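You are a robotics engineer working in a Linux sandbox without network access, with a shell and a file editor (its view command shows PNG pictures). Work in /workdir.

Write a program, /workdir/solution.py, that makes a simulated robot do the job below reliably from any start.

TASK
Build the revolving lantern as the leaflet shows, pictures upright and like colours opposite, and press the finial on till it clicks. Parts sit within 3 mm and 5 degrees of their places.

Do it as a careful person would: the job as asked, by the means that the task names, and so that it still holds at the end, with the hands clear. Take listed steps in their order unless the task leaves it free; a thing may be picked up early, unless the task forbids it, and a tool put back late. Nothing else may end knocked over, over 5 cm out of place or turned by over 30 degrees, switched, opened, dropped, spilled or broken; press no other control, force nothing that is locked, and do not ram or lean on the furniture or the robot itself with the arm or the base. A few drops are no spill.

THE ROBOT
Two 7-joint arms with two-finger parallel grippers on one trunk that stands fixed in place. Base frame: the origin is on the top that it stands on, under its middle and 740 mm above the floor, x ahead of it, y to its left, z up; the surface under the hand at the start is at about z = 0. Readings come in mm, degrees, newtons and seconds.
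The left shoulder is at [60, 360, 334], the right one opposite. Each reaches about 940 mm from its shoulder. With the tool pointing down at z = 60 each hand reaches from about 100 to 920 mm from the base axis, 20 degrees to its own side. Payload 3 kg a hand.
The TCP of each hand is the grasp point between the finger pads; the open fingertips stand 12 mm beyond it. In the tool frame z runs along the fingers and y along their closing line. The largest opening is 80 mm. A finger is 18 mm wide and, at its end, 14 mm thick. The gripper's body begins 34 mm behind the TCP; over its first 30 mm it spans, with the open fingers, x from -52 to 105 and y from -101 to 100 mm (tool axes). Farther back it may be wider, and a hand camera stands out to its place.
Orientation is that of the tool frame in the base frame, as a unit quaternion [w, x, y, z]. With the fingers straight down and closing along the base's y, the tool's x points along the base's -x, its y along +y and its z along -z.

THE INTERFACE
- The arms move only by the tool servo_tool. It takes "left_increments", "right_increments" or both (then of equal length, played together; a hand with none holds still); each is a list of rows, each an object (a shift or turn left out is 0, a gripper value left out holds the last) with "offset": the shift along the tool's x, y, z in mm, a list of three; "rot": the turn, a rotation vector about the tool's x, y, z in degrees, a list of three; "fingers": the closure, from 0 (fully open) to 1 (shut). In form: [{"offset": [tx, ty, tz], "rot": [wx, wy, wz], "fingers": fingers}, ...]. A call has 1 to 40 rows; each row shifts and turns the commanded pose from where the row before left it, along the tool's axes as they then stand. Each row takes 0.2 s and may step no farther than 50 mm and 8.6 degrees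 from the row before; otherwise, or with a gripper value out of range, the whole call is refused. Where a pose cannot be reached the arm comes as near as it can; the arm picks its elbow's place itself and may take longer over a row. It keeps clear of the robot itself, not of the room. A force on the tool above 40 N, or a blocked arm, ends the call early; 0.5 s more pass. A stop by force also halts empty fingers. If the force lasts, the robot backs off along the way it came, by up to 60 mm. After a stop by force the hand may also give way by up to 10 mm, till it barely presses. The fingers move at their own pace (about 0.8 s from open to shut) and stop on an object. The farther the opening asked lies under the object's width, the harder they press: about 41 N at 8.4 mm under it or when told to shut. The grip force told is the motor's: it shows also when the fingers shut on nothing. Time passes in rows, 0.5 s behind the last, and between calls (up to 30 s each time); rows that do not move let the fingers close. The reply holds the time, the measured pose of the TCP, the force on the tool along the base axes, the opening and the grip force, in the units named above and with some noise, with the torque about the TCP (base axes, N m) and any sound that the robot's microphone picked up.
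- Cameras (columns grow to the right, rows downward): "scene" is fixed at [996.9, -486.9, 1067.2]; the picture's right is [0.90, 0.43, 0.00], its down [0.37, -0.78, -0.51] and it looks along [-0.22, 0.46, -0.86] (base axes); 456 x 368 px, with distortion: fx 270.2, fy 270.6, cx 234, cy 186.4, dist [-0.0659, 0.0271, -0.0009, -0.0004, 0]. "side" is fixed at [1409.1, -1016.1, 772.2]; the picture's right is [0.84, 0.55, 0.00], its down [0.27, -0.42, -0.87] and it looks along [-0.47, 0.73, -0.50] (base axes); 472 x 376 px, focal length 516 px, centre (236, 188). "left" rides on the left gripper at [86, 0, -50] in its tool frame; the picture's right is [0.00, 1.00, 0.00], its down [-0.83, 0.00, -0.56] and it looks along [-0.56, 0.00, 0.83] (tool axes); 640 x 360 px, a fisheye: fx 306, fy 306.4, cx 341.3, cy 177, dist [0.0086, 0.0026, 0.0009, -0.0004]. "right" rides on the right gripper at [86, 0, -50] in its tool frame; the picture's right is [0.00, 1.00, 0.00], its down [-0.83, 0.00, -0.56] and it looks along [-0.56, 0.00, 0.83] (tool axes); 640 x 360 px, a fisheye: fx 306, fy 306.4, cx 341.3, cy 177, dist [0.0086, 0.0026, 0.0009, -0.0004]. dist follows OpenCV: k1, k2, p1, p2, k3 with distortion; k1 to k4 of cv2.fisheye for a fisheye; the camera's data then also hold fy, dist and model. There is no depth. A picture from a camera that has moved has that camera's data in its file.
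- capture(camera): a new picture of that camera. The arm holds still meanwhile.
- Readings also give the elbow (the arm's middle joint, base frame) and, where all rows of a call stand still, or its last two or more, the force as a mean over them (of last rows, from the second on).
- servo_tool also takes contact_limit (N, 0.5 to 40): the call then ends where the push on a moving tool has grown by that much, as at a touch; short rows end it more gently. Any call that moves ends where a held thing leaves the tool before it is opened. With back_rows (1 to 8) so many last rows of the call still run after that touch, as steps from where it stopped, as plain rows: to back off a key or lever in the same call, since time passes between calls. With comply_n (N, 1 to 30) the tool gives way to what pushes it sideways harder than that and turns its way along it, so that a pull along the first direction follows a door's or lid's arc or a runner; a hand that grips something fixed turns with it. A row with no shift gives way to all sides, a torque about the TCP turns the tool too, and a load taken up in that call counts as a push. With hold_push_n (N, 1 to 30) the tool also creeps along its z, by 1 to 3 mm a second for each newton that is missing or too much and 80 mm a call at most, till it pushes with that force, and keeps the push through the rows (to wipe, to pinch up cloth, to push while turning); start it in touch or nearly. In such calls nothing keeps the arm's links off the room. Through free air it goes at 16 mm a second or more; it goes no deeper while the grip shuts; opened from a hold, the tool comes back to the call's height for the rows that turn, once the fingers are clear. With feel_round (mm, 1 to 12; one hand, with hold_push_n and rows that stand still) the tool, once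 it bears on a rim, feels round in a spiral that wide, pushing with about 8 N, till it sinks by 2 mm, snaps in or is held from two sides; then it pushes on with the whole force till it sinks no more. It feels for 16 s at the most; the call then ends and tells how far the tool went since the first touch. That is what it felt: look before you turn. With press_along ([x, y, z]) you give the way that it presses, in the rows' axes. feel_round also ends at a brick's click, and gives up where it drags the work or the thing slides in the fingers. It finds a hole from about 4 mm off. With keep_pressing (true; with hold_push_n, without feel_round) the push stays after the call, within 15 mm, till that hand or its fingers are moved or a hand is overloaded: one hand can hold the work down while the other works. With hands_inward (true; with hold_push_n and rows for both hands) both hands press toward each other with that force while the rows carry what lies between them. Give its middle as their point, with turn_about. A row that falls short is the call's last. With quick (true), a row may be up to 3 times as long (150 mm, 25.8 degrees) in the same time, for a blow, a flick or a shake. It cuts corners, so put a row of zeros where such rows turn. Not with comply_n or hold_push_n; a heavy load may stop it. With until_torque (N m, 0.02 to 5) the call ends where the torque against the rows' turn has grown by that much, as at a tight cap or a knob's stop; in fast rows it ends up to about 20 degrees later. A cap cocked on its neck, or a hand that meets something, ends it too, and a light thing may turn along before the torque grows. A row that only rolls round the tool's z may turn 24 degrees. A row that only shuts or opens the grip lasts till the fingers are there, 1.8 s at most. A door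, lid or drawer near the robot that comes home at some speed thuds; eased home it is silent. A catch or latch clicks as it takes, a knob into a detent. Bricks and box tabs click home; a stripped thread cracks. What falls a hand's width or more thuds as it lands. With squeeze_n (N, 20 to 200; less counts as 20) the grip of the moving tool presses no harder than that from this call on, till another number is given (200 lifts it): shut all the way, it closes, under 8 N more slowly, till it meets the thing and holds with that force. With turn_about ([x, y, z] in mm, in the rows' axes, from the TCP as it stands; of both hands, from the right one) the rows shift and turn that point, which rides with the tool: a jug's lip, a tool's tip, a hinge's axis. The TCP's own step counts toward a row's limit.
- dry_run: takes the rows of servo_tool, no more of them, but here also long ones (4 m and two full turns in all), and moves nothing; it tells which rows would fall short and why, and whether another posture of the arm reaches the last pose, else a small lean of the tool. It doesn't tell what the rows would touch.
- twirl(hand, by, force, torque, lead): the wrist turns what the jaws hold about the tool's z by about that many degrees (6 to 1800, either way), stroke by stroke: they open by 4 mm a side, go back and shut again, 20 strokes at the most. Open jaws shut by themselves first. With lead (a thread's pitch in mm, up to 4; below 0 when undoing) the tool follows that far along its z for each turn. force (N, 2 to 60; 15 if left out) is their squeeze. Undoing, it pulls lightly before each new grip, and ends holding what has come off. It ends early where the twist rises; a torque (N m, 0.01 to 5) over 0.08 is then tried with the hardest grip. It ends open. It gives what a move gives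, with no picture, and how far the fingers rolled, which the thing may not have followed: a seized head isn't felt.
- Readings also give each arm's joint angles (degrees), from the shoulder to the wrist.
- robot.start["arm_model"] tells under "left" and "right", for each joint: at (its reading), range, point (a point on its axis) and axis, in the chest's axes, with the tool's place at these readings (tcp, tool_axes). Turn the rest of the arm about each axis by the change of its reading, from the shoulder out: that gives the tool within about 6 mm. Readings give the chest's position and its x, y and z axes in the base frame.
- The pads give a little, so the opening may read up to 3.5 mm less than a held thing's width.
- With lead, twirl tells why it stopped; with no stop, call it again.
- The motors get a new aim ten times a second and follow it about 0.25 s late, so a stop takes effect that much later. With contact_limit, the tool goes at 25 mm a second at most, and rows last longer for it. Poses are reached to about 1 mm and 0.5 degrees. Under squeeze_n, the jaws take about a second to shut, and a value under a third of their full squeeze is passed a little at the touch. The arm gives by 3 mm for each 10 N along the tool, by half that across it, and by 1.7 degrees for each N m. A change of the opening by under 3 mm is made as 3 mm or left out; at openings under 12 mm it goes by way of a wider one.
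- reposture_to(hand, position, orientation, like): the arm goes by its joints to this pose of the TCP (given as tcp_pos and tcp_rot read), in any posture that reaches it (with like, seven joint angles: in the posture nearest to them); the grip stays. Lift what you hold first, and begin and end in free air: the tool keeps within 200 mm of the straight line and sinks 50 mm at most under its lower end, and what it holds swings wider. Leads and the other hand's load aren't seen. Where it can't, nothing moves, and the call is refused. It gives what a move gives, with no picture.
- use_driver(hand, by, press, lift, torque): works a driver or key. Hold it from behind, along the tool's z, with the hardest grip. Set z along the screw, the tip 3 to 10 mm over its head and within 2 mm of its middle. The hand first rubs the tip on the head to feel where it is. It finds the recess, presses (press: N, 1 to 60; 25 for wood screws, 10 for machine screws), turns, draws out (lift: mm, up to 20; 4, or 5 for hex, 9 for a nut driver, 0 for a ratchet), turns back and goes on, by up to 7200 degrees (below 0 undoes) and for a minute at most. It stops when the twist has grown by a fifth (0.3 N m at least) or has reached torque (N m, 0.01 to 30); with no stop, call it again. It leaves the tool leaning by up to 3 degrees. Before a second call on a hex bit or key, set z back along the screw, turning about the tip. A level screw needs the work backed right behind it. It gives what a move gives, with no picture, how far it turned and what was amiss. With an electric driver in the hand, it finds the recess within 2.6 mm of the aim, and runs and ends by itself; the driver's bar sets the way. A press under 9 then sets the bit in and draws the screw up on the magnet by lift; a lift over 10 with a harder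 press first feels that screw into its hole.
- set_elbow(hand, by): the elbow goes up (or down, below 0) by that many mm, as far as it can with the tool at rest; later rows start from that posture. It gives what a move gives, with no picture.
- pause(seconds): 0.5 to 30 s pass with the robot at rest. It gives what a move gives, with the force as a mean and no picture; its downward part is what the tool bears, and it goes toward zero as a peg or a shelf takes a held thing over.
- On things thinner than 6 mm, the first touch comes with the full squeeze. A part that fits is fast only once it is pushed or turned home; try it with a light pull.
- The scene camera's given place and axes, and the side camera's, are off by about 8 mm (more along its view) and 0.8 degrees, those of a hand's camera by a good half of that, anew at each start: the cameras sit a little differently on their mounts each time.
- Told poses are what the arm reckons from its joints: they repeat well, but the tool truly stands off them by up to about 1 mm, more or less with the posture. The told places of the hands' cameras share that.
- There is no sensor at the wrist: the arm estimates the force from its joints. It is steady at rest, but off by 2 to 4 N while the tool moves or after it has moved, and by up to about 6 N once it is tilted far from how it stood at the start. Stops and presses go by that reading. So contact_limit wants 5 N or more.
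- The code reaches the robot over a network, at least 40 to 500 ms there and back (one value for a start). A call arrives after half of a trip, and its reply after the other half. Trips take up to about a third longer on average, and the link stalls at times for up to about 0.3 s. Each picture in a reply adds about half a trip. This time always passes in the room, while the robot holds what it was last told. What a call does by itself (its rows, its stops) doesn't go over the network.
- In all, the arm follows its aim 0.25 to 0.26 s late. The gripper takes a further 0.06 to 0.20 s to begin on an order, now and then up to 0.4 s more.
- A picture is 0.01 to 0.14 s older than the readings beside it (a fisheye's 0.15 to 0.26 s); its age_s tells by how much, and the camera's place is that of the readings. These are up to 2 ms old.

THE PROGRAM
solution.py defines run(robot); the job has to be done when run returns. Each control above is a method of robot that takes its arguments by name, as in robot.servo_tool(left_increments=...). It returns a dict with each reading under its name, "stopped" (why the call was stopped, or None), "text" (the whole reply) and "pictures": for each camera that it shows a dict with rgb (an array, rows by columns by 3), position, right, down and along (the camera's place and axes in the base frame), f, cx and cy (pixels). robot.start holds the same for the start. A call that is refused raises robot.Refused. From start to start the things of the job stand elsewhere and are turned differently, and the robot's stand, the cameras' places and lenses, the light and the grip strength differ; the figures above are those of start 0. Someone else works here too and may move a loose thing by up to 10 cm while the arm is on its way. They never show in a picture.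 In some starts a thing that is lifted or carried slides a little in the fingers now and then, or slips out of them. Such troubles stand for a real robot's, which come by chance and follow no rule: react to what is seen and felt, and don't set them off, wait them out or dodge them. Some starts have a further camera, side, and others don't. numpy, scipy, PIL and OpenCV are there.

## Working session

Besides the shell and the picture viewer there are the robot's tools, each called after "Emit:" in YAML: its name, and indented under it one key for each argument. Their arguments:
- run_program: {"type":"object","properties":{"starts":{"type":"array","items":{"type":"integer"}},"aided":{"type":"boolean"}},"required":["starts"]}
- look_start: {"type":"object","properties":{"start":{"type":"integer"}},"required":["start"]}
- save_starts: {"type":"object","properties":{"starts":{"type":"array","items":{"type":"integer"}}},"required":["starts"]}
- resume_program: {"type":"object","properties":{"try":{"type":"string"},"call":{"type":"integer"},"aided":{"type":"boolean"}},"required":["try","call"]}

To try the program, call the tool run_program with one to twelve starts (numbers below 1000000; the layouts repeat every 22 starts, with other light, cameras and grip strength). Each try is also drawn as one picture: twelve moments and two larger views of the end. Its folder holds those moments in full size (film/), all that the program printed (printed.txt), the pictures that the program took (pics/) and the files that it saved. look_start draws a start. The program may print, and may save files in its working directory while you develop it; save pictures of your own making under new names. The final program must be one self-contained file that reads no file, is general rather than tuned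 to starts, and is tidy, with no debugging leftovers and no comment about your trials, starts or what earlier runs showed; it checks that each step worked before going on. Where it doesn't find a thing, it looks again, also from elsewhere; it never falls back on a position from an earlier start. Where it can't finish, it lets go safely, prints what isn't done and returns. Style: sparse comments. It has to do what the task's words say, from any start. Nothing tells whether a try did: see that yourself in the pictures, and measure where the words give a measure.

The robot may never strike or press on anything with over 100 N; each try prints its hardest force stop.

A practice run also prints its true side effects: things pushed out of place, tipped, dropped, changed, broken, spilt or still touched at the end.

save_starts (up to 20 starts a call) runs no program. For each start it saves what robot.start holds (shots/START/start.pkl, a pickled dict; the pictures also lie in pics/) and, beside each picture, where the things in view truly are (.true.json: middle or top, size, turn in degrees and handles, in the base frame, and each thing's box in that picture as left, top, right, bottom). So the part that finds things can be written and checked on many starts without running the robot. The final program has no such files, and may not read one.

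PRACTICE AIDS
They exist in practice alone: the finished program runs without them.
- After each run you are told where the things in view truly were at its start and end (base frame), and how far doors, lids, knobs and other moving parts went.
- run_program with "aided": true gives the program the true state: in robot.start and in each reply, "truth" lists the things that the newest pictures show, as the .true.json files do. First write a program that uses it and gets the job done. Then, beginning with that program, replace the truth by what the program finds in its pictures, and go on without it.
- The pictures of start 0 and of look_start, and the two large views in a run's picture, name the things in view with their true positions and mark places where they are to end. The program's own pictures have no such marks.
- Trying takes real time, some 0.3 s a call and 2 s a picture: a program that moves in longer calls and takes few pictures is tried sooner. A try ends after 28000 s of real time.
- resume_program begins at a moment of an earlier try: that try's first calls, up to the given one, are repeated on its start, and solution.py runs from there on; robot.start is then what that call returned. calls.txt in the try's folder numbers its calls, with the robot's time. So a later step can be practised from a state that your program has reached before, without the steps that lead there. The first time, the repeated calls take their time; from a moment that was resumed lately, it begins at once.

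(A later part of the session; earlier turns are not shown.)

```bash
cd /workdir && cat src/j_build.py src/m_builder.py
```

```text
# ---------------------------------------------------------------- how each part is handled

def grips(tips, tilts, along=(0,), aside=(0,)):
    """Grips from above that bring the fingertips down to the given height."""
    return np.array([tool_pose((x, y, tips + 12 * np.cos(np.radians(t)) + 9 * abs(np.sin(np.radians(t)))), 0, t)
                     for t, x, y in grid(tilts, along, aside)])


def turns(count):
    return np.array([pose(yaw=a) for a in np.arange(count) * 360 / count])


def lying_grip(yaw, tilt):
    """A grip on the lying finial from any side."""
    middle = pose(6.6 * abs(np.sin(np.radians(yaw))), yaw=yaw)
    back = (1.5 + 9 * abs(np.sin(np.radians(tilt))) - 9.5) / np.cos(np.radians(tilt)) + 12
    return inv(FINIAL_REST) @ middle @ tool_pose((0, 0, 9.5), 0, tilt) @ pose(z=-back)


# turns: how often a grip repeats around the part; width: between the pads; opening: on the way to it;
# entry: length of the way into its seat; support: what it is built on; seats: its places there.
Handling = namedtuple('Handling', 'grips turns width opening entry support seats')
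ROUND = 24
HANDLING = {
    'light': Handling(grips(6.5, range(-50, 51, 10)), ROUND, 40, 56, 4, 'base', [pose(z=18)]),
    'spindle': Handling(grips(58, range(-30, 31, 5)), ROUND, 6, 26, 12, 'light', [pose(z=6)]),
    'drum': Handling(grips(57, range(-40, 41, 10)), ROUND, 14, 34, 54, 'light', [pose(z=33)]),
    'post': Handling(grips(98, range(-50, 51, 5)), 4, 16, 30, 11, 'base', [pose(x, y, 7) for x, y in CORNERS]),
    'panel': Handling(grips(88, range(-30, 31, 5), (-25, 0, 25)), 2, 4, 15, 121, 'base', turns(4) @ pose(0, 53, 18)),
    'frame': Handling(grips(1.5, range(-30, 31, 10), aside=(-53.15, 53.15)), 4, 33.5, 52, 11, 'base', [pose(z=128)]),
    'roof': Handling(grips(37, range(-50, 51, 10)), 4, 26, 46, 8, 'frame', [pose(z=4)]),
    'finial': Handling(np.array([tool_pose((0, 0, 13), 0, s * t) @ pose(z=-6) for t in range(65, 86, 5)
                                 for s in (-1, 1)]), ROUND, 21, 42, 8, 'roof', [pose(z=53)]),
}
LYING_SIDES = np.vstack([grid(grid((0, 180), range(-30, 31, 15)).sum(1), range(-40, 41, 10)),
                         grid((90, 270), range(-30, 31, 10))])
LYING_GRIPS = np.array([lying_grip(*side) for side in LYING_SIDES])
STANDING_GRIPS = grips(5, range(-30, 31, 15))
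PEG_TILTS = np.arange(-30, 31, 10)
PEG_GRIPS = turns(4) @ grips(122.5, PEG_TILTS)[:, None]
HOVER = 60.
MEETING = np.array([500., 0., 480.])
# Where to try next if a part stands on the rim of its seat.
PECKS = np.vstack([[(0, 0), (0, 0)], circle(1.3, 4)[[0, 2, 1, 3]], circle(2.3, 8)[[1, 5, 3, 7, 0, 4, 2, 6]]])

# Tool poses whose camera looks at the origin from all sides, and the boxes by which a hand hides things.
LOOKOUTS = np.array([
    pose(yaw=side) @ tool_pose(apply(pose(pitch=rise), (-far, 0, 0)), pan, 90 - rise, 180) @ inv(CAMERA)
    for side, rise, far, pan in grid(range(0, 360, 15), (20, 30, 40, 50), (270, 340, 420), (-30, 0, 30))])
PALM = [box(30, 101, -115, -34), box(35, 22, -95, -42, 75)]

# slant: how the open jaws stand against the part as it will lie between them.
Grasp = namedtuple('Grasp', 'hand name grip start slant opening', defaults=(np.eye(4), None))


def level(T):
    return pose(*T[:3, 3], yaw_of(T))


def swung(tool, point):
    """The tool turned about the wrist till it is at a point close by."""
    shift = point - tool[:3, 3]
    return moved(tool, shift) @ twist(np.r_[0, 0, 0, np.degrees(np.cross(UP, shift @ tool[:3, :3])) / TOOL_LENGTH])


def facing(seat, T, count):
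    """The seat turned about its axis as near to T as the part's symmetry allows."""
    yaw = yaw_of(inv(seat) @ T)
    return seat @ pose(yaw=yaw if count == ROUND else np.round(yaw * count / 360) * 360 / count)


def refit(views, shape, T, others, pivot, tight, wide, rises=(0,)):
    """A pose near T or, if that fits clearly better, one farther off, higher or lower; and its share."""
    near = fit(views, shape, T, tight, others, pivot, (5, 3, 2))
    reaches = (14, 7, 4, 2) if len(rises) == 1 else (7, 4, 2)
    far = max((fit(views, shape, moved(T, rise * UP), wide, others, pivot, reaches) for rise in rises),
              key=lambda f: f[1])
    return far if far[1] > near[1] + .11 * (tight != wide) else near


# ---------------------------------------------------------------- picking and placing

class Hands(Body):
    def call(self, control, **arguments):
        stopped = super().call(control, **arguments)
        for hand, load in self.loads.items():
            if load and self.gap(hand) < .55 * HANDLING[kind_of(load.name)].width:
                self.scene.poses[load.name], self.loads[hand] = self.held(hand), None
                raise Missing(load.name, 'slipped out of the fingers')
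        return stopped

    def locate(self, hand, name):
        """Measures a part from close by, with the stand that it is in; tells whether it is about as it was."""
        scene, view = self.scene, self.look(hand)
        whole, before = scene.carriers.get(name, name), scene.poses[name]
        T, share = scene.pinpoint(whole, [view], scene.poses[whole])
        if share < (.65 if name == 'finial' else .35):
            raise Missing(whole)
        scene.move(whole, T)
        change = inv(before) @ scene.poses[name]
        if np.linalg.norm(change[:3, 3]) > 9 or lean_of(change) > 12:
            return False
        if whole != name:
            start = T @ SEATS[whole][name] if whole in SEATS else scene.poses[name]
            T, share = scene.pinpoint(name, [view], start)
            if kind_of(name) == 'panel' and share < .8:
                # It may have been pushed along its slot.
                T, share = max((scene.measure(name, [view], T @ pose(x)) for x in range(-45, 46, 5)),
                               key=lambda f: f[1])
                if share < .35:
                    raise Missing(name)
            # Wood hardly shows against the wood of its stand.
            scene.move(name, T if share > .3 else start)
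        return True

    def grasp(self, grasp):
        hand, name, grip, start, _, opening = grasp
        h = HANDLING[kind_of(name)]
        self.fingers(hand, opening or h.opening)
        self.approach(hand, start)
        planned = self.scene.poses[name] @ grip
        if not self.locate(hand, name):
            raise Failed(f'the {kind_of(name)} has been shifted')
        T = self.scene.poses[name]
        goal, leaning = T @ grip, self.scene.carriers.get(name) == 'panel stand'
        if leaning:
            slot = self.scene.poses['panel stand'] @ SEATS['panel stand'][name]
            T = slot @ pose((inv(slot) @ T)[0, 3])
            goal = swung(T @ grip, goal[:3, 3])
        if np.linalg.norm((goal - planned) @ [0, 0, -TOOL_LENGTH, 1]) > 15 and not self.gets_to(hand, goal):
            raise Failed(f'the {kind_of(name)} needs another grip')
        self.glide(hand, moved(goal, 28 * upward(goal)), 60)
        self.glide(hand, goal, 25, contact_limit=8)
        if np.linalg.norm((self.tool(hand) - goal)[:3, 3]) > 2.5:
            if leaning:
                # A finger that has landed on a neighbour tips it aside.
                self.nudge(hand, -1.5 * UP, 10)
                self.fingers(hand, h.opening + 30)
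            raise Missing(name, 'could not be reached')
        if leaning:
            self.glide(hand, T @ grip, 20)
            self.scene.poses[name] = T
        self.fingers(hand, 0)
        if not .55 * h.width < self.gap(hand) < h.width + (12 if name == 'finial' or name in self.scene.fallen else 3):
            raise Missing(name, 'was missed')

    def pick(self, grasp):
        hand, name = grasp.hand, grasp.name
        self.grasp(grasp)
        T, carrier = self.scene.poses.pop(name), self.scene.carriers.pop(name, None)
        in_hand, way = grasp.slant @ inv(self.tool(hand)) @ T, upward(self.tool(hand))
        in_hand[1, 3] = (grasp.slant @ inv(grasp.grip))[1, 3]
        origin = level(inv(self.scene.poses[carrier]) @ T) if carrier else T
        self.loads[hand], self.clicked = Load(name, in_hand, grasp.start, carrier, origin), False
        self.nudge(hand, 25 * way, 30)
        deep = name in self.scene.fallen or np.linalg.norm((T - self.scene.poses['base'])[:2, 3]) < 80
        self.nudge(hand, 35 * way + max(HANDLING[kind_of(name)].entry - 35, 0) * deep * UP, 80)

    def release(self, hand, T, carrier=None):
        """Lets go of the part, which then is at T, and rises."""
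        name, self.loads[hand] = self.loads[hand].name, None
        self.scene.note(name, T, carrier, slanted=name in self.scene.fallen and not carrier)
        self.fingers(hand, HANDLING[kind_of(name)].opening)
        self.nudge(hand, 45 * UP, 60)

    def ease_off(self, hand):
        """The spindle may spring out of the light as the jaws open, so the palm holds it down and leaves it slowly."""
        self.nudge(hand, -2.5 * UP, 50, gap=14)
        self.call('pause', seconds=1)
        self.nudge(hand, 11 * UP, 2)

    def set_down(self, hand, T):
        """Lowers the part from over T till it rests on the table."""
        goal = T @ inv(self.loads[hand].in_hand)
        self.glide(hand, moved(goal, 12 * UP), 50)
        # The force reading may stop the tool in free air.
        for _ in range(3):
            if self.tool(hand)[2, 3] > goal[2, 3] + 2:
                self.glide(hand, moved(goal, -5 * UP), 12, contact_limit=5)
        self.release(hand, T)

    def post_witness(self, hand, seat):
        """Brings the other hand's camera to where it shows the held part and its seat from the side, if it can."""
        other, tool, kind = OTHER[hand], self.tool(hand), kind_of(self.loads[hand].name)
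        now = self.joints(hand)[None]
        seated = self.arms[hand].follow(now, moved(tool, (seat - self.held(hand))[:3, 3])[None], 6)
        busy = self.bulk(hand, np.vstack([now, seated[~np.isnan(seated[:, 0])]]), 25)
        middle = tool[:3, 3] * [1, 1, .5]
        tools = moved(LOOKOUTS, middle)
        tools = tools[(tools[:, 0, 3] > 450) & ((tools[:, 1, 3] - middle[1]) * self.arms[other].side < 0)]
        solids = self.obstacles() + busy
        scores, starts = rate(self.arms[other], tools, 0, [], self.gap(other), solids, self.joints(other))
        screens = self.scene.solids() + placed(tool, PALM + finger_boxes(self.gap(hand)))
        targets = [cover(solids_of(kind, self.held(hand)))[:, :3],
                   apply(pose(*seat[:2, 3], 20), np.c_[circle(70), [0] * 12])]
        for k in np.flatnonzero(scores):
            eye = (tools[k] @ CAMERA)[:3, 3]
            shown = [np.mean(cast(screens, eye, unit(p - eye)).min(0) > np.linalg.norm(p - eye, axis=1))
                     for p in targets]
            sideways = .2 + abs(unit(middle - eye) @ tool[:3, 1])
            scores[k] *= np.prod(shown) * sideways * 300 / np.linalg.norm(middle - eye)
        for k in np.argsort(-scores)[:min(3, (scores > .05).sum())]:
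            log('NOTE witness', round(scores[k], 2), (tools[k] @ CAMERA)[:3, 3] - middle)  #DEV
            try:
                self.travel(other, starts[k])
                return [other]
            except NoWay:
                continue
        return []

    def watch(self, hands, support, but=(), first=False):
        """Pictures from the hands that agree on where the lantern or a stand is; this is measured anew."""
        scene, views = self.scene, [self.look(hand, past_load=False, settle=hand == hands[0]) for hand in hands]
        whole = scene.carriers.get(support, support)
        firm = [whole] + [n for n in scene.riders(whole) if kind_of(n) in ('post', 'frame') and n not in but]
        firm = ['roof'] if support == 'roof' else firm
        scene.move(whole, moved(scene.poses[whole], -first * scene.poses[whole][2, 3] * UP))
        start, wide = scene.poses[firm[0]], [6, 6, 1.5, .2, .2, 6]
        shape = [s for n in firm for s in placed(inv(start) @ scene.poses[n], LOOKS[kind_of(n)])]
        others, load = scene.solids(firm), self.loads[hands[0]]
        others += solids_of(load.name, self.held(hands[0])) if load else []
        for view in views[1:]:
            view.fingers, view.slack = view.fingers + views[0].fingers + placed(views[0].tool, PALM), .6
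        found, share = refit(views, shape, start, others, start, wide if first else [.5, .5, .4, .1, .1, .3], wide)
        if first and share < .3:
            raise Missing(whole)
        scene.move(whole, level(found) @ inv(start) @ scene.poses[whole])
        for view in views[1:]:
            view.slack = 0.
            seen, share = fit([view], shape, found, [1.5, 1.5, 1.5, .15, .15, .15], others, reaches=(5, 3, 2))
            if share > .3:
                view.pose = found @ inv(seen) @ view.pose
        return views

    def measure_load(self, hand, views):
        """The held part may have slid in the fingers."""
        load, tool, others = self.loads[hand], self.tool(hand), self.scene.solids()
        shape, tight, wide = LOOKS[kind_of(load.name)], [.7, .4, .7, .15, .7, .15], [2.5, .4, 2.5, .15, 4, .15]
        T, share = refit(views, shape, self.held(hand), others, tool, tight, wide, range(-24, 13, 4))
        if kind_of(load.name) == 'panel' and share < .6:
            shifted = [fit(views, shape, T @ pose(x), wide, others, tool, (14, 7, 4, 2)) for x in (-30, -15, 15, 30)]
            T, _ = max((T, share + .11), *shifted, key=lambda f: f[1])
        if np.abs(T - self.held(hand))[:3, 3].max() > 3: log('NOTE slid', (T - self.held(hand))[:3, 3].round(1))  #DEV
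        self.loads[hand] = load._replace(in_hand=inv(tool) @ T)
        return solids_of(load.name, T)

    def sight(self, hands, support, first=False):
        """Measures what the held part goes on and, in the same pictures, the part itself."""
        scene, views = self.scene, self.watch(hands, support, first=first)
        load = self.measure_load(hands[0], views)
        if first and support in ('light', 'frame'):
            scene.poses[support] = fit(views, SHAPES[support], scene.poses[support], [.7, .7, .3, 0, 0, .5],
                                       scene.solids([support]) + load, reaches=(4, 2))[0]

    def insert(self, hand, support, seat):
        """Brings the held part from over its seat down into it, lets go and checks it."""
        name, whole = self.loads[hand].name, self.scene.carriers.get(support, support)
        h, hands = HANDLING[kind_of(name)], [hand] + self.post_witness(hand, self.scene.poses[support] @ seat)

        def goal(rise, aside=(0, 0)):
            T = facing(level(self.scene.poses[support]) @ seat, self.held(hand), h.turns)
            return moved(T @ inv(self.loads[hand].in_hand), [*aside, rise])

        def short():
            return (self.tool(hand) - goal(0))[2, 3]

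        def entered():
            return short() < .85 * h.entry - 1

        self.sight(hands, support, first=True)
        self.glide(hand, goal(h.entry + 9), 40)
        self.sight(hands, support)
        pushes = 0
        for attempt, aside in enumerate(PECKS):
< truncated lines 277-416 >
... in scene.poses if kind_of(other) == kind_of(name) and other != name]
        return [place for place in places if not any(spoils(other, *place) for other in others)]


# ---------------------------------------------------------------- building

class Builder(Rescuer):
    def pull(self, grasp, shift):
        hand, whole = grasp.hand, self.scene.carriers[grasp.name]
        self.grasp(grasp)
        before = self.tool(hand)
        self.nudge(hand, shift, 20, contact_limit=10)
        self.scene.move(whole, moved(self.scene.poses[whole], (self.tool(hand) - before)[:3, 3] * [1, 1, 0]))
        self.fingers(hand, HANDLING[kind_of(grasp.name)].opening)
        self.nudge(hand, HOVER * UP, 60)
        self.locate(hand, grasp.name)

    def drag(self, kind, plans):
        """Slides a stand or the base a little, by a part in it, so that more parts of the kind can be built in."""
        options = [option for whole in (kind + ' stand', 'base') for option in self.shifts(whole, kind)]
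        for value, whole, shift in sorted(options, key=lambda option: -option[0]):
            if value < 2 * merit(plans):
                break
            by = 'post' if whole == 'base' else kind
            names = [name for name in self.scene.riders(whole) if kind_of(name) == by]
            score, grasp = self.handle(names, shift) if names else (0, None)
            if score > GOOD:
                log('DRAG', whole, grasp.name, grasp.hand, shift.round(), round(value, 3), round(merit(plans), 3), round(score, 2))  #DEV
                if whole == 'base' and self.bring_out_finial(shift):
                    return True
                self.pull(grasp, shift)
                if whole == 'base':
                    # A second grip sets the post square again.
                    self.pull(self.handle([grasp.name], 0 * UP)[1] or grasp, 0 * UP)
                return True
        return False

    def rake(self, name, worth):
        """Pushes a low part that the hands cannot get at, with a post, to a place of more worth."""
        posts = [post for post in self.parts('post') if len(self.waiting('panel')) == 4 and not self.toppled(post)]
        strokes, options = self.strokes(name, worth), [(0, None, None)]
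        if not strokes:
            return False
        for hand in HANDS:
            sweeps = self.sweeps(hand, strokes).scores.max(0)
            for post in posts:
                pick = self.reach(hand, 'post', [self.scene.poses[post]], HOVER, self.obstacles([post]))
                scores = sweeps * pick.scores[0] * outlook('post')
                k = scores.argmax()
                options.append((scores[k], k, Grasp(hand, post, pick.grips[0, k], pick.starts[0, k])))
        score, k, grasp = max(options, key=lambda option: option[0])
        log('RAKE', name, score, grasp and grasp[:2], k)  #DEV
        if score < .01:
            return False
        hand = grasp.hand
        self.pick(grasp)
        for _ in range(4):
            sweeps = self.sweeps(hand, strokes)
            i = sweeps.scores[:, k].argmax()
            if not sweeps.scores[i, k]:
                break
            start = strokes[1][i] @ sweeps.grips[i, k]
            log('STROKE', strokes[0][i], sweeps.scores[i, k], strokes[1][i][:3, 3], strokes[2][i])  #DEV
            self.approach(hand, sweeps.starts[i, k])
            self.glide(hand, start, 25, contact_limit=6)
            self.nudge(hand, strokes[2][i], 15, contact_limit=8)
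            self.nudge(hand, -3 * unit(strokes[2][i]), 15)
            self.nudge(hand, HOVER * UP, 60)
            self.scene.move(name, moved(self.scene.poses[name], strokes[2][i] - 5 * unit(strokes[2][i])))
            self.seek(name, hand)
            strokes = worth([self.scene.poses[name]])[0] <= GOOD and self.strokes(name, worth)
            if not strokes:
                break
        self.put_back(hand)
        return True

    def regrip(self, hand):
        """Takes the spindle deeper, down to the palm, while the other hand holds it by its collar."""
        other, load, arm = OTHER[hand], self.loads[hand], self.arms[hand]
        tilt = np.degrees(np.arcsin(load.in_hand[0, 2]))
        self.fingers(other, 36)
        self.travel(hand, self.posture(hand, MEETING, -90, tilt, 0))
        self.travel(other, self.posture(other, MEETING - 140 * UP, 90, 95, 180))
        self.measure_load(hand, [self.look(hand, past_load=False)])
        T = self.held(hand) @ pose(yaw=-yaw_of(self.held(hand)) - 90 * arm.side)
        self.glide(other, T @ tool_pose((0, 0, 17), 0, 95, 180), 25, contact_limit=8)
        self.fingers(other, 0)
        log('NOTE helper', self.gap(other), self.force(other), self.force(hand))  #DEV
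        if 11 < self.gap(other) < 17:
            self.fingers(hand, 20)
            self.glide(hand, T @ tool_pose((0, 0, 56), 0), 25, contact_limit=8)
            self.nudge(hand, -18 * T[:3, 2], 5, contact_limit=5)
            self.fingers(hand, 0)
            log('NOTE deep', (inv(T) @ self.tool(hand))[:3, 3], self.force(other), self.force(hand))  #DEV
            self.loads[hand] = load._replace(in_hand=inv(self.tool(hand)) @ T)
        self.fingers(other, 36)
        self.nudge(other, -80 * UP, 60)
        self.park(other)
        seat, grip = level(self.scene.poses['light']) @ HANDLING['spindle'].seats[0], inv(self.loads[hand].in_hand)
        reach = self.reach(hand, 'spindle', [seat], 42, self.obstacles(), turns(ROUND) @ grip)
        log('NOTE onward', reach.scores.max().round(2))  #DEV
        if not reach.scores.any():
            raise Failed('the light is out of reach')
        return reach.starts[0, reach.scores.argmax()]

    def carry_finial(self, finished, least=0.):
        """Puts the finial down where and how it can be taken for the last step, if a place is worth enough."""
        T, standing = self.scene.poses['finial'], self.toppled('finial')
        taken = self.scene.solids(['finial']) + self.clutter + solids_of('frame', self.homes['frame'])
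        spots = grid(range(550, 851, 30), range(-450, 451, 30), [10], [0])
        spots = spots[clearances(taken, spots) > 48]
        poses = np.vstack([pose(x, y) @ turns(ROUND) @ (pose() if standing else FINIAL_REST) for x, y in spots[:, :2]])
        if standing:
            values = np.repeat(self.finial_in_reach(poses[::ROUND], finished), ROUND)
        else:
            values = self.prospects('finial', poses, finished).reshape(len(spots), ROUND)
            values = np.prod([np.roll(values, k, 1) for k in (-1, 0, 1)], 0).ravel()**(1 / 3)
        # Failing that, it goes where the other hand can take it over.
        shared = [self.reach(hand, 'finial', poses, HOVER, self.obstacles(['finial'], finished),
                             np.array([lying_grip(0, 0), lying_grip(180, 0)])).scores.max(1) for hand in HANDS]
        values = np.maximum(values, .3 * np.min(shared, 0) + .002)
        values, options = values * (values > least), [(0, None, None, None)]
        for hand, (pick, scores) in zip(HANDS, self.holds_on_finial([T], self.scene)):
            ks = np.argsort(-scores[0])[:min(16, (scores > 0).sum())]
            if len(ks):
                put = self.reach(hand, 'finial', poses, HOVER, self.obstacles(['finial']), pick.grips[0, ks])
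                total = values[:, None] * put.scores * scores[0, ks]**2
                i, j = np.unravel_index(total.argmax(), total.shape)
                grasp = Grasp(hand, 'finial', pick.grips[0, ks[j]], pick.starts[0, ks[j]])
                options.append((total[i, j], grasp, poses[i], put.starts[i, j]))
                log('   carry option', hand, ks[j], scores[0, ks[j]], put.scores[i, j], values[i], poses[i][:2, 3], yaw_of(poses[i] @ inv(FINIAL_REST)))  #DEV
        score, grasp, spot, start = max(options, key=lambda option: option[0])
        if score <= least / 4:
            return False
        log('CARRY', round(score, 2), least)  #DEV
        self.pick(grasp)
        self.travel(grasp.hand, start)
        self.set_down(grasp.hand, spot)
        self.locate(grasp.hand, 'finial')
        return True

    def bring_out_finial(self, shift=0.):
        """Fetches the finial early if it would be hard to get at once the lantern stands."""
        def now_and_later():
            return [self.finial_in_reach([self.scene.poses['finial']], scene)[0]
                    for scene in (self.scene, self.finished(shift))]

        if max(now_and_later()) < EASY:
            self.rake('finial', lambda poses: self.finial_in_reach(poses, self.scene) / 2.5)
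        now, later = now_and_later()
        log('FINIAL', round(now, 2), round(later, 2))  #DEV
        return later < min(.6, .75 * now) and self.carry_finial(self.finished(shift))

    def lay_out_finial(self):
        """Turns it the right way for the last step while a post is still free to push it with, should it roll off."""
        self.bring_out_finial()
        if len(self.waiting('panel')) == 4 and not self.toppled('finial'):
            if self.prospects('finial', [self.scene.poses['finial']], self.finished())[0] < EASY:
                self.carry_finial(self.finished(), EASY + GOOD)

    def dislodge(self, name):
        """Pushes a toppled part to where it can be taken."""
        def worth(poses):
            return np.array([5 * score for score, _, _ in self.rescues(name, poses, self.obstacles([name]))])

        return self.rake(name, worth)

    def make_room(self, kind, plans):
        if kind in ('post', 'panel'):
            return self.drag(kind, plans)
        if kind == 'finial':
            return self.carry_finial(self.scene)
        return kind in LOOSE and self.rake(kind, lambda poses: self.prospects(kind, poses, self.scene))

    def add(self, kind):
        """Builds in one part of that kind, after making room if need be."""
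        for tries_left in (4, 3, 2, 1, 0):
            self.scene.straighten()
            # Of two that lean on each other, the flatter one lies on top.
            toppled = sorted(filter(self.toppled, self.waiting(kind)), key=lambda name: self.scene.poses[name][2, 2])
            if any(map(self.salvage, toppled)):
                return
            if len(toppled) == len(self.waiting(kind)):
                if not (tries_left and self.dislodge(toppled[0])):
                    raise Lost(f'the {kind} lies where it cannot be taken')
                continue
            plans = self.assign(kind, self.scene, self.seatings(kind, self.scene))
            log('PLANS', [(p.grasp.name, p.grasp.hand[0], p.seat, round(float(p.score), 2)) for p in plans])  #DEV
            easy = min(plan.score for plan in plans) > (GOOD if kind == 'light' else EASY)
            if easy or not tries_left or not self.make_room(kind, plans):
                break
        plan = self.most_urgent(kind, plans)
        hand, h = plan.grasp.hand, HANDLING[kind]
        if not plan.score:
            raise Failed(f'the {kind} is out of reach')
        log('JOB', plan.grasp.name, hand, plan.seat, round(plan.score, 2), 'tilt', round(np.degrees(np.arcsin(-inv(plan.grasp.grip)[0, 2]))))  #DEV
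        self.pick(plan.grasp)
        self.travel(hand, self.regrip(hand) if kind == 'spindle' else plan.start)
        self.insert(hand, h.support, h.seats[plan.seat])

    def square(self, seat):
        """The panels twist a post in its hole as they go in; a pinch on its peg turns it back."""
        options, opening, post = [], HANDLING['post'].opening, level(self.scene.poses['base']) @ seat
        for hand in HANDS:
            reach = self.reach(hand, 'post', [post], HOVER, self.obstacles(), PEG_GRIPS)
            scores = reach.scores[0] * np.exp(-(PEG_TILTS / 25)**2)
            options += zip(scores, itertools.repeat(hand), reach.grips[0], reach.starts[0])
        score, hand, grip, start = max(options, key=lambda option: option[0])
        log('SQUARE', hand, round(score, 2), round(np.degrees(np.arcsin(-inv(grip)[0, 2]))), seat[:2, 3])  #DEV
        if score < GOOD / 3:
            return
        self.fingers(hand, opening)
        self.approach(hand, start)
        self.watch([hand], 'base')
        goal = level(self.scene.poses['base']) @ seat @ grip
        self.glide(hand, moved(goal, 15 * UP), 60)
        self.glide(hand, goal, 15, contact_limit=8)
        self.fingers(hand, 0)
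        pinched = 4 < self.gap(hand) < 11
        self.fingers(hand, opening)
        self.nudge(hand, HOVER * UP, 60)
        if not pinched:
            raise Failed('the peg of a post was missed')

    def recover(self, trouble):
        """Frees the hands, and looks for what went missing."""
        low = min(HANDS, key=lambda hand: self.tool(hand)[2, 3])
        if not self.loads[low]:
            self.fingers(low, min(self.gap(low) + 12, 80))
        self.nudge(low, np.clip(260 - self.tool(low)[2, 3], 0, 50) * UP, 40)
        if isinstance(trouble, Missing):
            self.seek(trouble.name, low)
            self.homes[trouble.name] = self.scene.poses[trouble.name]
        for hand in HANDS:
            if self.loads[hand]:
                self.put_back(hand)

    def persist(self, action, *arguments):
        trouble, self.unlucky = None, []
        for _ in range(8):
            try:
                if trouble:
                    self.recover(trouble)
                if action == self.add and not self.waiting(*arguments):
                    return
                return action(*arguments)
            except Lost:
                raise
            except Failed as failure:
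                log('TROUBLE', failure)  #DEV
                trouble = failure
                self.unlucky += self.aims.items()
        raise trouble

    def begin(self):
        views = self.get_bearings()
        self.homes = dict(self.scene.poses)
        self.scene.yellow = set(sorted(self.parts('panel'), key=lambda panel: self.scene.yellowness(panel, views))[2:])

    def build(self):
        for kind in HANDLING:
            if kind != 'finial' and self.waiting(kind):
                self.persist(self.lay_out_finial)
            while self.waiting(kind):
                self.persist(self.add, kind)
                checkpoint(self, f'{kind}{len(self.waiting(kind))}')  #DEV
            for seat in HANDLING['post'].seats if kind == 'panel' else ():
                try:
                    self.persist(self.square, seat)
                except Failed as failure:
                    print(f'A post may be twisted, since {failure}.')

    def withdraw(self):
        """Sets down what the hands still hold, and takes them out of the way."""
        for hand in HANDS:
            for action in (self.put_back, self.lower, self.park):
                try:
                    if self.loads[hand] or action == self.park:
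                        action(hand)
                except Failed as failure:
                    print(failure)

    def lower(self, hand):
        self.nudge(hand, -self.tool(hand)[2, 3] * UP, 25, contact_limit=6)
        self.release(hand, self.held(hand))
```

```bash
cd /workdir && cat src/c_parts.py && sed -n 1,75p src/g_scene.py && cat dev/res.py dev/hooks.py dev/x3.py dev/montage.py
```

```text
# ---------------------------------------------------------------- parts

def box(hx, hy, z0, z1, x=0., y=0., paint=None):
    return Solid('box', pose(x, y, (z0 + z1) / 2), np.array([hx, hy, (z1 - z0) / 2]), paint)


def rod(r, z0, z1, paint=None):
    return box(r, r, z0, z1, paint=paint)._replace(form='rod')


def ball(r, z, paint=None):
    return box(r, r, z - r, z + r, paint=paint)._replace(form='ball')


def slope(x0, z0, x1, z1, half_width, paint=None):
    T = pose((x0 + x1) / 2, 0, (z0 + z1) / 2, pitch=np.degrees(np.arctan2(x1 - x0, z1 - z0)))
    return Solid('box', T, np.array([2, half_width, np.hypot(x1 - x0, z1 - z0) / 2]), paint)


CORNERS = ((53, 53), (-53, 53), (-53, -53), (53, -53))
POST_SLOTS = (-40, 0, 40, 80)
PANEL_SLOTS = (-55.5, -18.5, 18.5, 55.5)

# A part has its origin in the middle of its lowest face; the outlines of painted solids are looked for.
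SHAPES = {
    'base': [box(70, 70, 0, 18, paint='lacquer'), rod(24.5, 18, 21.8, 'lacquer'), rod(24.5, 21.8, 22, 'gold')]
    + [box(4.5, 4.5, 18, 18.05, x, y, 'dark') for x, y in CORNERS],
    'light': [rod(20, 0, 16.5), rod(20, 16.5, 18, 'ivory'), rod(3.3, 18, 18.05, 'dark')],
    'spindle': [rod(3, 0, 81, 'wood'), rod(7, 12, 27, 'wood')],
    'drum': [rod(34, 0, 54), rod(33, 54, 54.1, 'fan'), rod(7, 54, 72, 'red')],
    'post': [box(4, 4, 5, 127, paint='wood'), box(3, 3, 1, 131, paint='vague'), box(2, 2, 0, 132, paint='wood'),
             box(7.8, 7.8, 11, 121, paint='wood')],
    'panel': [box(48, 2, 0, 109, paint='print'), box(48, 2, 108.9, 109.05, paint='red')],
    'frame': [box(70, 16.85, 0, 12, 0, s, 'lacquer') for s in (-53.15, 53.15)]
    + [box(16.85, 70, 0, 12, s, 0, 'lacquer') for s in (-53.15, 53.15)]
    + [box(4.8, 4.8, 12, 12.05, x, y, 'dark') for x, y in CORNERS],
    'roof': [box(35, 35, 0, 10), box(63, 63, 10, 12.8, paint='green'), box(50, 50, 12, 19, paint='vague'),
             box(31, 31, 19, 29, paint='vague'), box(15, 15, 29, 37, paint='vague'),
             box(13, 13, 35.5, 53, paint='maroon'), rod(2.9, 53, 59, 'gold'), rod(2.9, 59, 61, 'vague')],
    'finial': [ball(9.9, 9.95, 'wood'), ball(6.6, 21.3, 'wood'), ball(3, 26, 'wood'), rod(9.3, 0, 3.4, 'wood'),
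               rod(10.2, 2.4, 10, 'wood')],
    'post stand': [box(100, 30, 0, 18, paint='wood')],
    'panel stand': [box(45, 75, 0, 26, paint='wood')],
    'unknown': [box(260, 1200, 0, 270, 700)],
    'leaflet': [slope(95, 1, -55, 264, 210, 'paper'), box(96, 210, 0, 4, paint='paper')]
    + [box(80 - .357 * z, 3, z, z + 52, -14 - .214 * z, y) for z in range(0, 209, 52) for y in (-126, 126)],
}
# Flat marks that are looked for as well.
MARKS = {'panel': [mark for y in (-2, 2) for s in (-1, 1) for mark in (
             box(0, 0, 5.2, 103.8, 40.7 * s, y, 'line'), box(40.7, 0, *[54.5 + 49.3 * s] * 2, 0, y, 'line'))],
         'roof': [mark for a in (-13, 13) for b in (-6.1, 0, 6.1) for mark in (
             box(.05, 1.2, 39.1, 49.1, a, b, 'slit'), box(1.2, .05, 39.1, 49.1, b, a, 'slit'))],
         'finial': [rod(3.2, -.05, 0, 'black')]}
LOOKS = {kind: shape + MARKS.get(kind, []) for kind, shape in SHAPES.items()}
# A wooden part that has fallen may lie on wood.
STRAY = {kind: [s._replace(paint='timber') if s.paint == 'wood' else s for s in shape] for kind, shape in LOOKS.items()}


def kind_of(name):
    return name.split('#')[0]


def middle_of(kind):
    return UP * SHAPES[kind][0].pose[2, 3]


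def footing(kind, T):
    """The level frame in the middle of a part that is pitched over."""
    return pose(*apply(T, middle_of(kind)), np.degrees(np.arctan2(-T[0, 1], T[1, 1])))


def upended(kind, T):
    return T @ pose(*2 * middle_of(kind), roll=180)


def placed(T, solids):
    return [s._replace(pose=T @ s.pose) for s in solids]


def solids_of(name, T):
    return placed(T, SHAPES[kind_of(name)])


# ---------------------------------------------------------------- the scene

LYING_FINIAL = pose(pitch=109) @ pose(*-middle_of('finial'))
FINIAL_REST = pose(z=10.4) @ LYING_FINIAL
ON_TABLE, ANYHOW = [6, 6, 0, 0, 0, 6], [4, 4, 4, 6, 6, 6]
# How far a part that rests somewhere may be off its assumed pose (shifts, then turns).
PLAY = {'frame': [6, 6, 3, 5, 5, 6], 'light': [6, 6, 0, 0, 0, 0], 'drum': [6, 6, 0, 0, 0, 0],
        'finial': [6, 6, 0, 0, 6, 20], 'post': [.3, .3, 0, 1, 1, 1], 'spindle': [.3, .3, 0, 1, 1, 0],
        'panel': [1.5, .8, 0, 2, 0, .7], 'leaflet': [10, 20, 0, 0, 0, 2]}
# Where a measurement from close by starts: what holds parts may have turned, and panels lean in their slots.
STARTS = {'panel': [pose(y=y, roll=lean) for y, lean in grid((0, -4, 4), (0, -2.5, 2.5, -5, 5))],
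          'finial': [pose(x, y, 0, *turn) @ LYING_FINIAL for x, y in [(0, 0), *circle(5, 4)]
                     for turn in [(0, -109), *grid(range(0, 360, 45), (0, -17))]],
          **dict.fromkeys(('panel stand', 'post stand', 'base'),
                          [pose(y=y, yaw=turn) for y, turn in ((0, 0), (0, -6), (0, 6), (-4, 0), (4, 0))])}
LEANS = np.array([pose(z=11, yaw=side, pitch=lean) @ pose(z=-11, yaw=-side)
                  for side, lean in grid(range(0, 360, 45), (18, 34))])
LOOSE = ('base', 'frame', 'roof', 'post stand', 'panel stand', 'drum', 'light', 'finial')
SEATS = {'post stand': {'spindle': pose(-80, 0, 6), **{f'post#{i}': pose(x, 0, 7) for i, x in enumerate(POST_SLOTS)}},
         'panel stand': {f'panel#{i}': pose(0, y, 8) for i, y in enumerate(PANEL_SLOTS)}}
TABLE = box(1500, 1500, -50, 0)
FOUND, FALLEN = .25, .15
# Spots (x, z) in the right half of each picture that are dark only when it is upright.
PICTURES = {'pink': [(15, 20), (20, 20), (25, 20), (17, 41), (21, 44), (25, 46)],
            'yellow': [(3, 74), (2.5, 78), (7, 69), (21, 69), (2, 50)]}


class Scene:
    """The poses of all known things by name, what each stands in or is built on, and which are at a slant."""

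    def __init__(self):
        self.poses, self.carriers, self.fallen, self.yellow = {}, {}, set(), set()

    def copy(self):
        scene = Scene()
        scene.poses, scene.carriers = dict(self.poses), dict(self.carriers)
        return scene

    def riders(self, name):
        return [rider for rider, carrier in self.carriers.items() if carrier == name]

    def solids(self, but=()):
        return [s for name, T in self.poses.items() if name not in but for s in solids_of(name, T)]

    def move(self, name, T):
        if name not in self.poses:
            for rider, seat in SEATS.get(name, {}).items():
                self.poses[rider], self.carriers[rider] = seat, name
        change = T @ inv(self.poses.get(name, np.eye(4)))
        self.poses.update({rider: change @ self.poses[rider] for rider in self.riders(name)})
        self.poses[name] = T

    def straighten(self):
        """Parts lean loosely in their stands; for planning they count as upright."""
        for stand, seats in SEATS.items():
            self.poses.update({name: self.poses[stand] @ seats[name] for name in self.riders(stand)})

    def measure(self, name, views, start=None, reaches=(8, 4, 2)):
        kind, T = kind_of(name), self.poses[name] if start is None else start
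        pivot, play = footing(kind, T) if kind == 'finial' else T, PLAY.get(kind, ON_TABLE)
        if name in self.fallen:
            # One picture hardly tells height from distance.
            pivot, play = footing(kind, T), ANYHOW if len(views) > 1 else [4, 4, .7, 1.5, 1.5, 6]
        views = [v for v in views if np.linalg.norm(v.project(T[:3, 3]) - v.centre) < 400]
        if not views:
            return T, 0.
        return fit(views, (STRAY if name in self.fallen else LOOKS)[kind], T, play, self.solids([name]), pivot, reaches)

    def pinpoint(self, name, views, start):
        offsets = STARTS.get(kind_of(name), [np.eye(4)])
        start = footing(name, start) if name == 'finial' else start
        return max((self.measure(name, views, start @ offset) for offset in offsets), key=lambda f: f[1])

# usage: res.py RUN TAG xfile [call]  -> solution.py that restores the checkpoint
import sys,pickle,zlib,base64,build,glob
run,tag,x=sys.argv[1:4]
d,sc,n=pickle.load(open(f'/workdir/runs/{run}/cp_{tag}.pkl','rb'))
if len(sys.argv)>4: n=int(sys.argv[4])
blob=base64.b64encode(zlib.compress(pickle.dumps((d,sc,n)))).decode()
open('/workdir/solution.py','w').write(build.text(sorted(glob.glob('/workdir/src/[a-x]_*.py'))+['/workdir/dev/hooks.py']+['/workdir/dev/'+f for f in x.split(',')])+f'\nBLOB = {blob!r}\n')
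print('try',run,'call',n)


import pickle, time, traceback, base64, zlib
np.set_printoptions(precision=2, suppress=True, linewidth=200)
VIEWS, FITS, NCALL, LAST = [], [], [0], [0]
def log(*a): print(*a, file=open('log.txt', 'a'))
def v6(T): return np.r_[T[:3, 3], rotvec(T[:3, :3])]
_call = Body.call
KNOWN = set()
def call(self, control, **kw):
    r = _call(self, control, **kw); NCALL[0] += 1; LAST[0] = NCALL[0]
    h = kw.get('hand') or ('left' if 'left_increments' in kw else 'right' if 'right_increments' in kw else getattr(self, 'lasthand', 'right'))
    self.lasthand = h
    o = {k: v for k, v in kw.items() if k not in ('hand', 'position', 'orientation', 'like', 'left_increments', 'right_increments', 'seconds')}
    extra = {k: v for k, v in self.state.items() if not k.startswith(('left_', 'right_', 'chest')) and 'joints allow' not in k and not k.startswith('stopped') and k not in ('time_s', 'text', 'stopped', 'pictures', 'truth', 'stops so far')}
    log(f"  [{NCALL[0]} {self.state['time_s']}] {control[:5]} {h[0]} {o or ''} p{self.tool(h)[:3,3]} F{self.force(h)} M{np.array(self.state[h+'_moment'])} g{self.gap(h)} {(r or '')[:75]} {('EXTRA ' + str(extra)) if extra else ''}")
    if 'like' in kw and np.abs(np.array(kw['like']) - self.state[h + '_joint angles']).max() > 6: log('NOTE posture', (np.array(kw['like']) - self.state[h + '_joint angles']).round())
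    print(NCALL[0], self.state['text'], file=open('text.txt', 'a'))
    return r
Body.call = call
_look = Body.look
def look(self, hand, *a, **k):
    v = _look(self, hand, *a, **k); NCALL[0] += 1; v.index = len(VIEWS); VIEWS.append(v)
    for i in range(12, len(VIEWS) - 8):
        if not isinstance(VIEWS[i], dict): VIEWS[i] = slim(VIEWS[i])
    log(f'  view {v.index} {hand}'); return v
Body.look = look
_fit = fit
def fit(views, shape, T, spread, others, pivot=None, *a, **k):
    kind = ([n for n, s in [*SHAPES.items(), *LOOKS.items()] if s is shape] + ['lantern'])[0]
    X, share = _fit(views, shape, T, spread, others, pivot, *a, **k)
    if len(views) < 10 and all(hasattr(v, 'index') for v in views) and (kind != 'leaflet'):
        P = T if pivot is None else pivot
        FITS.append(zlib.compress(pickle.dumps(([v.index for v in views], kind, T, X, share, [tuple(s) for s in others], spread, pivot, [tuple(s) for s in shape])), 1))
        log(f'  fit {len(FITS)-1} {kind} v{[v.index for v in views]} share {share:.2f} d{v6(inv(P) @ X @ inv(T) @ P)} at {X[:3,3]} yaw {yaw_of(X):.1f} lean {lean_of(X):.1f}')
    return X, share
def checkpoint(self, tag):
    d = {k: v for k, v in self.__dict__.items() if k not in ('robot', 'state', 'arms', 'scene')}
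    d['loads'] = {h: l and tuple(l) for h, l in self.loads.items()}; d['clutter'] = [tuple(c) for c in self.clutter]
    pickle.dump((d, self.scene.__dict__, LAST[0]), open(f'cp_{tag}.pkl', 'wb')); log(f'== {tag} call {LAST[0]} t {self.state["time_s"]}')
def restore(self, blob):
    d, sc, NCALL[0] = pickle.loads(zlib.decompress(base64.b64decode(blob)))
    self.__dict__.update(d); self.scene.__dict__.update(sc); self.loads = {h: l and Load(*l) for h, l in d['loads'].items()}
    self.clutter = [Solid(*c) for c in self.clutter]
    if 'yellow' in d: self.scene.yellow = d['yellow']
def slim(v):
    d = dict({k: x for k, x in v.__dict__.items() if k not in ('maps', 'image', 'fingers')}, fingers=[tuple(s) for s in v.fingers], grey=np.median((v.rgb / (v.image + 1e-6)).reshape(-1, 3)[::7], 0))
    d['rgb'] = cv2.imencode('.png', d['rgb'])[1].tobytes(); return d
def dump():
    vs = [v if isinstance(v, dict) else slim(v) for v in VIEWS]
    import resource; log('RSS', resource.getrusage(0).ru_maxrss // 1000, 'cpu', round(time.process_time()))
    fs = FITS
    pickle.dump((vs, fs), open('fits.pkl', 'wb'))
_begin, _run = Builder.begin, run
def begin(self):
    if 'BLOB' in globals(): restore(self, BLOB)
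    else:
        _begin(self); checkpoint(self, 'survey')
        log('SCENE', {n: (T[:3, 3].round(1).tolist(), round(yaw_of(T), 1)) for n, T in self.scene.poses.items()}, self.scene.yellow)
Builder.begin = begin
def run(robot):
    try: _run(robot)
    except Exception:
        log(traceback.format_exc()); print('EXC', traceback.format_exc()[-300:])
    dump()
import pickle,cv2,numpy as np,sys
def load(s): return pickle.load(open(f'/workdir/shots/{s}/start.pkl','rb'))
for cam in ['scene','side']:
  for k in range(2):
    ims=[]
    for s in range(12*k,12*k+12):
        d=load(s)
        if cam in d['pictures']:
            im=d['pictures'][cam]['rgb'][:,:,::-1].copy()
        else: im=np.zeros((368,456,3),np.uint8)
        print(s,cam,im.shape, d['pictures'].get(cam,{}).get('position'), d['pictures'].get(cam,{}).get('f'))
        im=cv2.resize(im,(480,380))
        cv2.putText(im,str(s),(5,20),0,0.7,(0,255,255),2)
        ims.append(im)
    cv2.imwrite(f'/workdir/view/m_{cam}{k}.png',np.vstack([np.hstack(ims[i*4:i*4+4]) for i in range(3)]))
d=load(0)
cv2.imwrite('/workdir/view/side0.png',cv2.resize(d['pictures']['side']['rgb'][:,:,::-1],None,fx=3.5,fy=3.5,interpolation=cv2.INTER_CUBIC))
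```

```bash
cd /workdir && sed -n 255,420p src/j_build.py; cat src/n_run.py; cat dev/x3.py | head -30
```

```text
                                       scene.solids([support]) + load, reaches=(4, 2))[0]

    def insert(self, hand, support, seat):
        """Brings the held part from over its seat down into it, lets go and checks it."""
        name, whole = self.loads[hand].name, self.scene.carriers.get(support, support)
        h, hands = HANDLING[kind_of(name)], [hand] + self.post_witness(hand, self.scene.poses[support] @ seat)

        def goal(rise, aside=(0, 0)):
            T = facing(level(self.scene.poses[support]) @ seat, self.held(hand), h.turns)
            return moved(T @ inv(self.loads[hand].in_hand), [*aside, rise])

        def short():
            return (self.tool(hand) - goal(0))[2, 3]

        def entered():
            return short() < .85 * h.entry - 1

        self.sight(hands, support, first=True)
        self.glide(hand, goal(h.entry + 9), 40)
        self.sight(hands, support)
        pushes = 0
        for attempt, aside in enumerate(PECKS):
            aside = aside * (not entered())
            self.glide(hand, goal(min(short(), h.entry) + 3, aside), 15)
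            # It is to bear lightly on its seat: a light part may bounce out if it is dropped the last bit.
            if self.glide(hand, goal(-2, aside), 15, contact_limit=7):
                self.nudge(hand, -1.5 * UP, 10)
            self.sight(hands, support)
            log('   SHORT', name, short(), (self.tool(hand) - goal(0))[:2, 3])  #DEV
            if entered() and name == 'finial':
                self.press(hand)
                pushes += 2
            elif entered() and 1.8 < short() < 12 and name != 'spindle':
                self.nudge(hand, -(short() + 8) * UP, 10, contact_limit=12)
                self.sight(hands, support)
                pushes += 1
                log('   PUSHED', name, short(), (self.tool(hand) - goal(0))[:2, 3])  #DEV
            strained = attempt < 2 and np.linalg.norm((self.tool(hand) - goal(0))[:2, 3]) > 2
            if self.clicked if name == 'finial' else short() < 2.4 and not strained:
                T = goal(0) @ self.loads[hand].in_hand
                if support == 'light' and name == 'spindle' and inv(self.loads[hand].in_hand)[2, 3] < 51:
                    self.ease_off(hand)
                self.release(hand, T, whole)
                return self.check(name, self.watch(hands, support, [name]))
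            if pushes > 3:
                break
        raise Failed(f'the {kind_of(name)} does not go into its place')

    def press(self, hand):
        """Presses the held part down, harder and harder, till it clicks; then takes the load off."""
        depth = 0
        while not self.clicked and depth < 24:
            if self.nudge(hand, -3 * UP, 10, contact_limit=40):
                return
            depth += 3
            log('NOTE press', self.force(hand)[2], self.clicked)  #DEV
        self.nudge(hand, max(depth - 2, 0) * UP, 20)

    def put_back(self, hand):
        load = self.loads[hand]
        self.approach(hand, load.start)
        if load.carrier:
            self.insert(hand, load.carrier, load.origin)
        else:
            self.set_down(hand, load.origin)

    def check(self, name, views):
        """Looks whether a part that was let go sits in its place; if it does not, it counts as loose again."""
        kind, seat, others = kind_of(name), self.scene.poses[name], self.scene.solids([name])
        T, share = refit(views, LOOKS[kind], seat, others, seat,
                         [1, 1, .5, .5, .5, 1], [4, 4, 1.5, 3, 3, 4], (1, 5, 9, 13))
        off = inv(seat) @ T
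        log('   CHECK', round(share, 2), off[:3, 3], lean_of(off))  #DEV
        if share < .25:
            self.scene.note(name, seat)
            raise Missing(name, 'does not show in its place')
        if kind != 'finial' and (max(np.hypot(*off[:2, 3]), off[2, 3]) > 3 or lean_of(off) > 5):
            T, _ = fit(views, LOOKS[kind], T, [4, 4, 4, 10, 10, 6], others, footing(kind, T), (8, 8, 4, 2))
            self.scene.note(name, T, slanted=True)
            raise Failed(f'the {kind} does not sit right')

    def seek(self, name, hand):
        """Finds a thing anew: looks from where the hand is, then from the best points of the survey."""
        kind, scene, last = kind_of(name), self.scene, self.scene.poses[name][:3, 3]
        others = scene.solids([name] + scene.riders(name))
        scene.fallen.discard(name)

        def remoteness(lookout):
            eye = apply(inv(self.arms[lookout[0]].frames(lookout[1])[0, 7] @ CAMERA), last)
            return np.linalg.norm(eye)**3 / eye[2]**2

        def around(span, solids):
            return Maps(views, solids, (max(last[0] - span, 460), min(max(last[0], 600) + span, 960)),
                        (last[1] - span, last[1] + span))

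        # What may have toppled has to fit well to pass as upright.
        views, least = [self.look(hand)], 2 * FOUND if kind in TINTS else FOUND
        for hand, q in sorted([(h, self.posture(h, *v)) for h in HANDS for v in SURVEY], key=remoteness)[:6]:
            self.approach(hand, q)
            views.append(self.look(hand))
            if len(views) < 3:
                continue
            if self.find_seated(name, views):
                return
            if kind in PROBES and scene.find(kind, views, around(50 * len(views), others), least):
                return
        if kind == 'post' and self.find_tipped(name, views):
            return
        find = scene.find_panel if kind == 'panel' else scene.find_fallen
        if kind in TINTS and find(name, views, around(220, scene.solids([name]) + self.clutter)):
            return
        T, share = scene.pinpoint(name, views, scene.poses[name])
        if share < .45 or kind in TINTS:
            raise Lost(f'the {kind} is nowhere to be seen')
        scene.move(name, T)

    def find_seated(self, name, views):
        """Tells whether a part shows in one of the places where it may belong."""
        kind, scene, best = kind_of(name), self.scene, (.72 if name == 'spindle' else .45, None, None, None)
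        for support, seat in self.vacancies(name):
            seat = level(scene.poses[support]) @ seat
            T, share = scene.pinpoint(name, views, seat)
            best = max(best, (share, T, seat, support), key=lambda b: b[0])
        _, T, seat, support = best
        if support in SEATS:
            scene.note(name, T, support)
        elif support == 'roof' and not self.clicked:
            scene.note(name, T)
        elif support:
            scene.note(name, facing(seat, T, HANDLING[kind].turns), 'base')
            self.check(name, views)
        return bool(support)

    def find_tipped(self, name, views):
        """Tells whether a post leans in a hole near by; it may have tipped its neighbours as it fell."""
        scene, last = self.scene, self.scene.poses.pop(name)

        def close(T):
            return np.linalg.norm((T - last)[:2, 3]) < 130

        for other, T in list(scene.poses.items()):
            standing = kind_of(other) == 'post' and other in scene.carriers
            if standing and close(T) and scene.measure(other, views)[1] < .35:
                scene.find_leaning(other, views, [T])
        scene.poses[name] = last
        seats = [level(scene.poses[support]) @ seat for support, seat in self.vacancies(name)]
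        return scene.find_leaning(name, views, filter(close, seats))

    def vacancies(self, name):
        """The free places for a part in the lantern and in the stands, as (support, seat on it)."""
        scene, h = self.scene, HANDLING.get(kind_of(name))
        places = [(stand, seats[name]) for stand, seats in SEATS.items() if name in seats]
        if h and scene.carriers.get(h.support, h.support) == 'base':
            places += [(h.support, seat) for seat in h.seats]

        def spoils(other, support, seat):
            apart = np.linalg.norm((scene.poses[support] @ seat - scene.poses[other])[:3, 3])
            if kind_of(name) == 'panel' and support == 'base' == scene.carriers.get(other):
                return apart < 20 or (apart > 90) != ((name in scene.yellow) == (other in scene.yellow))
            return apart < 20 and other not in scene.fallen

        others = [other for other in scene.poses if kind_of(other) == kind_of(name) and other != name]
        return [place for place in places if not any(spoils(other, *place) for other in others)]


def run(robot):
    builder = Builder(robot)
    try:
        builder.begin()
        builder.build()
        print('The lantern is built.')
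    except Failed as failure:
        left = [kind for kind in HANDLING if builder.waiting(kind) or not builder.parts(kind)]
        print(f'Not finished, since {failure}. Not built in: {", ".join(left)}.')
    finally:
        builder.withdraw()
_begin, _run = Builder.begin, run
def begin(self):
    if 'BLOB' in globals(): restore(self, BLOB)
    else:
        _begin(self); checkpoint(self, 'survey')
        log('SCENE', {n: (T[:3, 3].round(1).tolist(), round(yaw_of(T), 1)) for n, T in self.scene.poses.items()}, self.scene.yellow)
Builder.begin = begin
def run(robot):
    try: _run(robot)
    except Exception:
        log(traceback.format_exc()); print('EXC', traceback.format_exc()[-300:])
    dump()
```

```bash
cd /workdir && python - <<'E'
import cv2,numpy as np
P='runs/096_start225/pics/'
names=['520_left','521_right','531_left','532_right','536_left','537_right','541_left','542_right','546_left','547_right']
names2=['567_right','568_left','578_right','579_left','585_right','586_left','595_right','596_left','600_right','601_left']
for k,ns in enumerate((names,names2)):
    ims=[]
    for n in ns:
        im=cv2.imread(P+n+'.png'); cv2.putText(im,n,(5,20),0,.7,(0,255,255),2); ims.append(im)
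    ims+= [np.zeros_like(ims[0])]*2
    cv2.imwrite(f'view/s225_{k}.png',np.vstack([np.hstack(ims[i*3:i*3+3]) for i in range(4)]))
E
```

```text
(no output)
```

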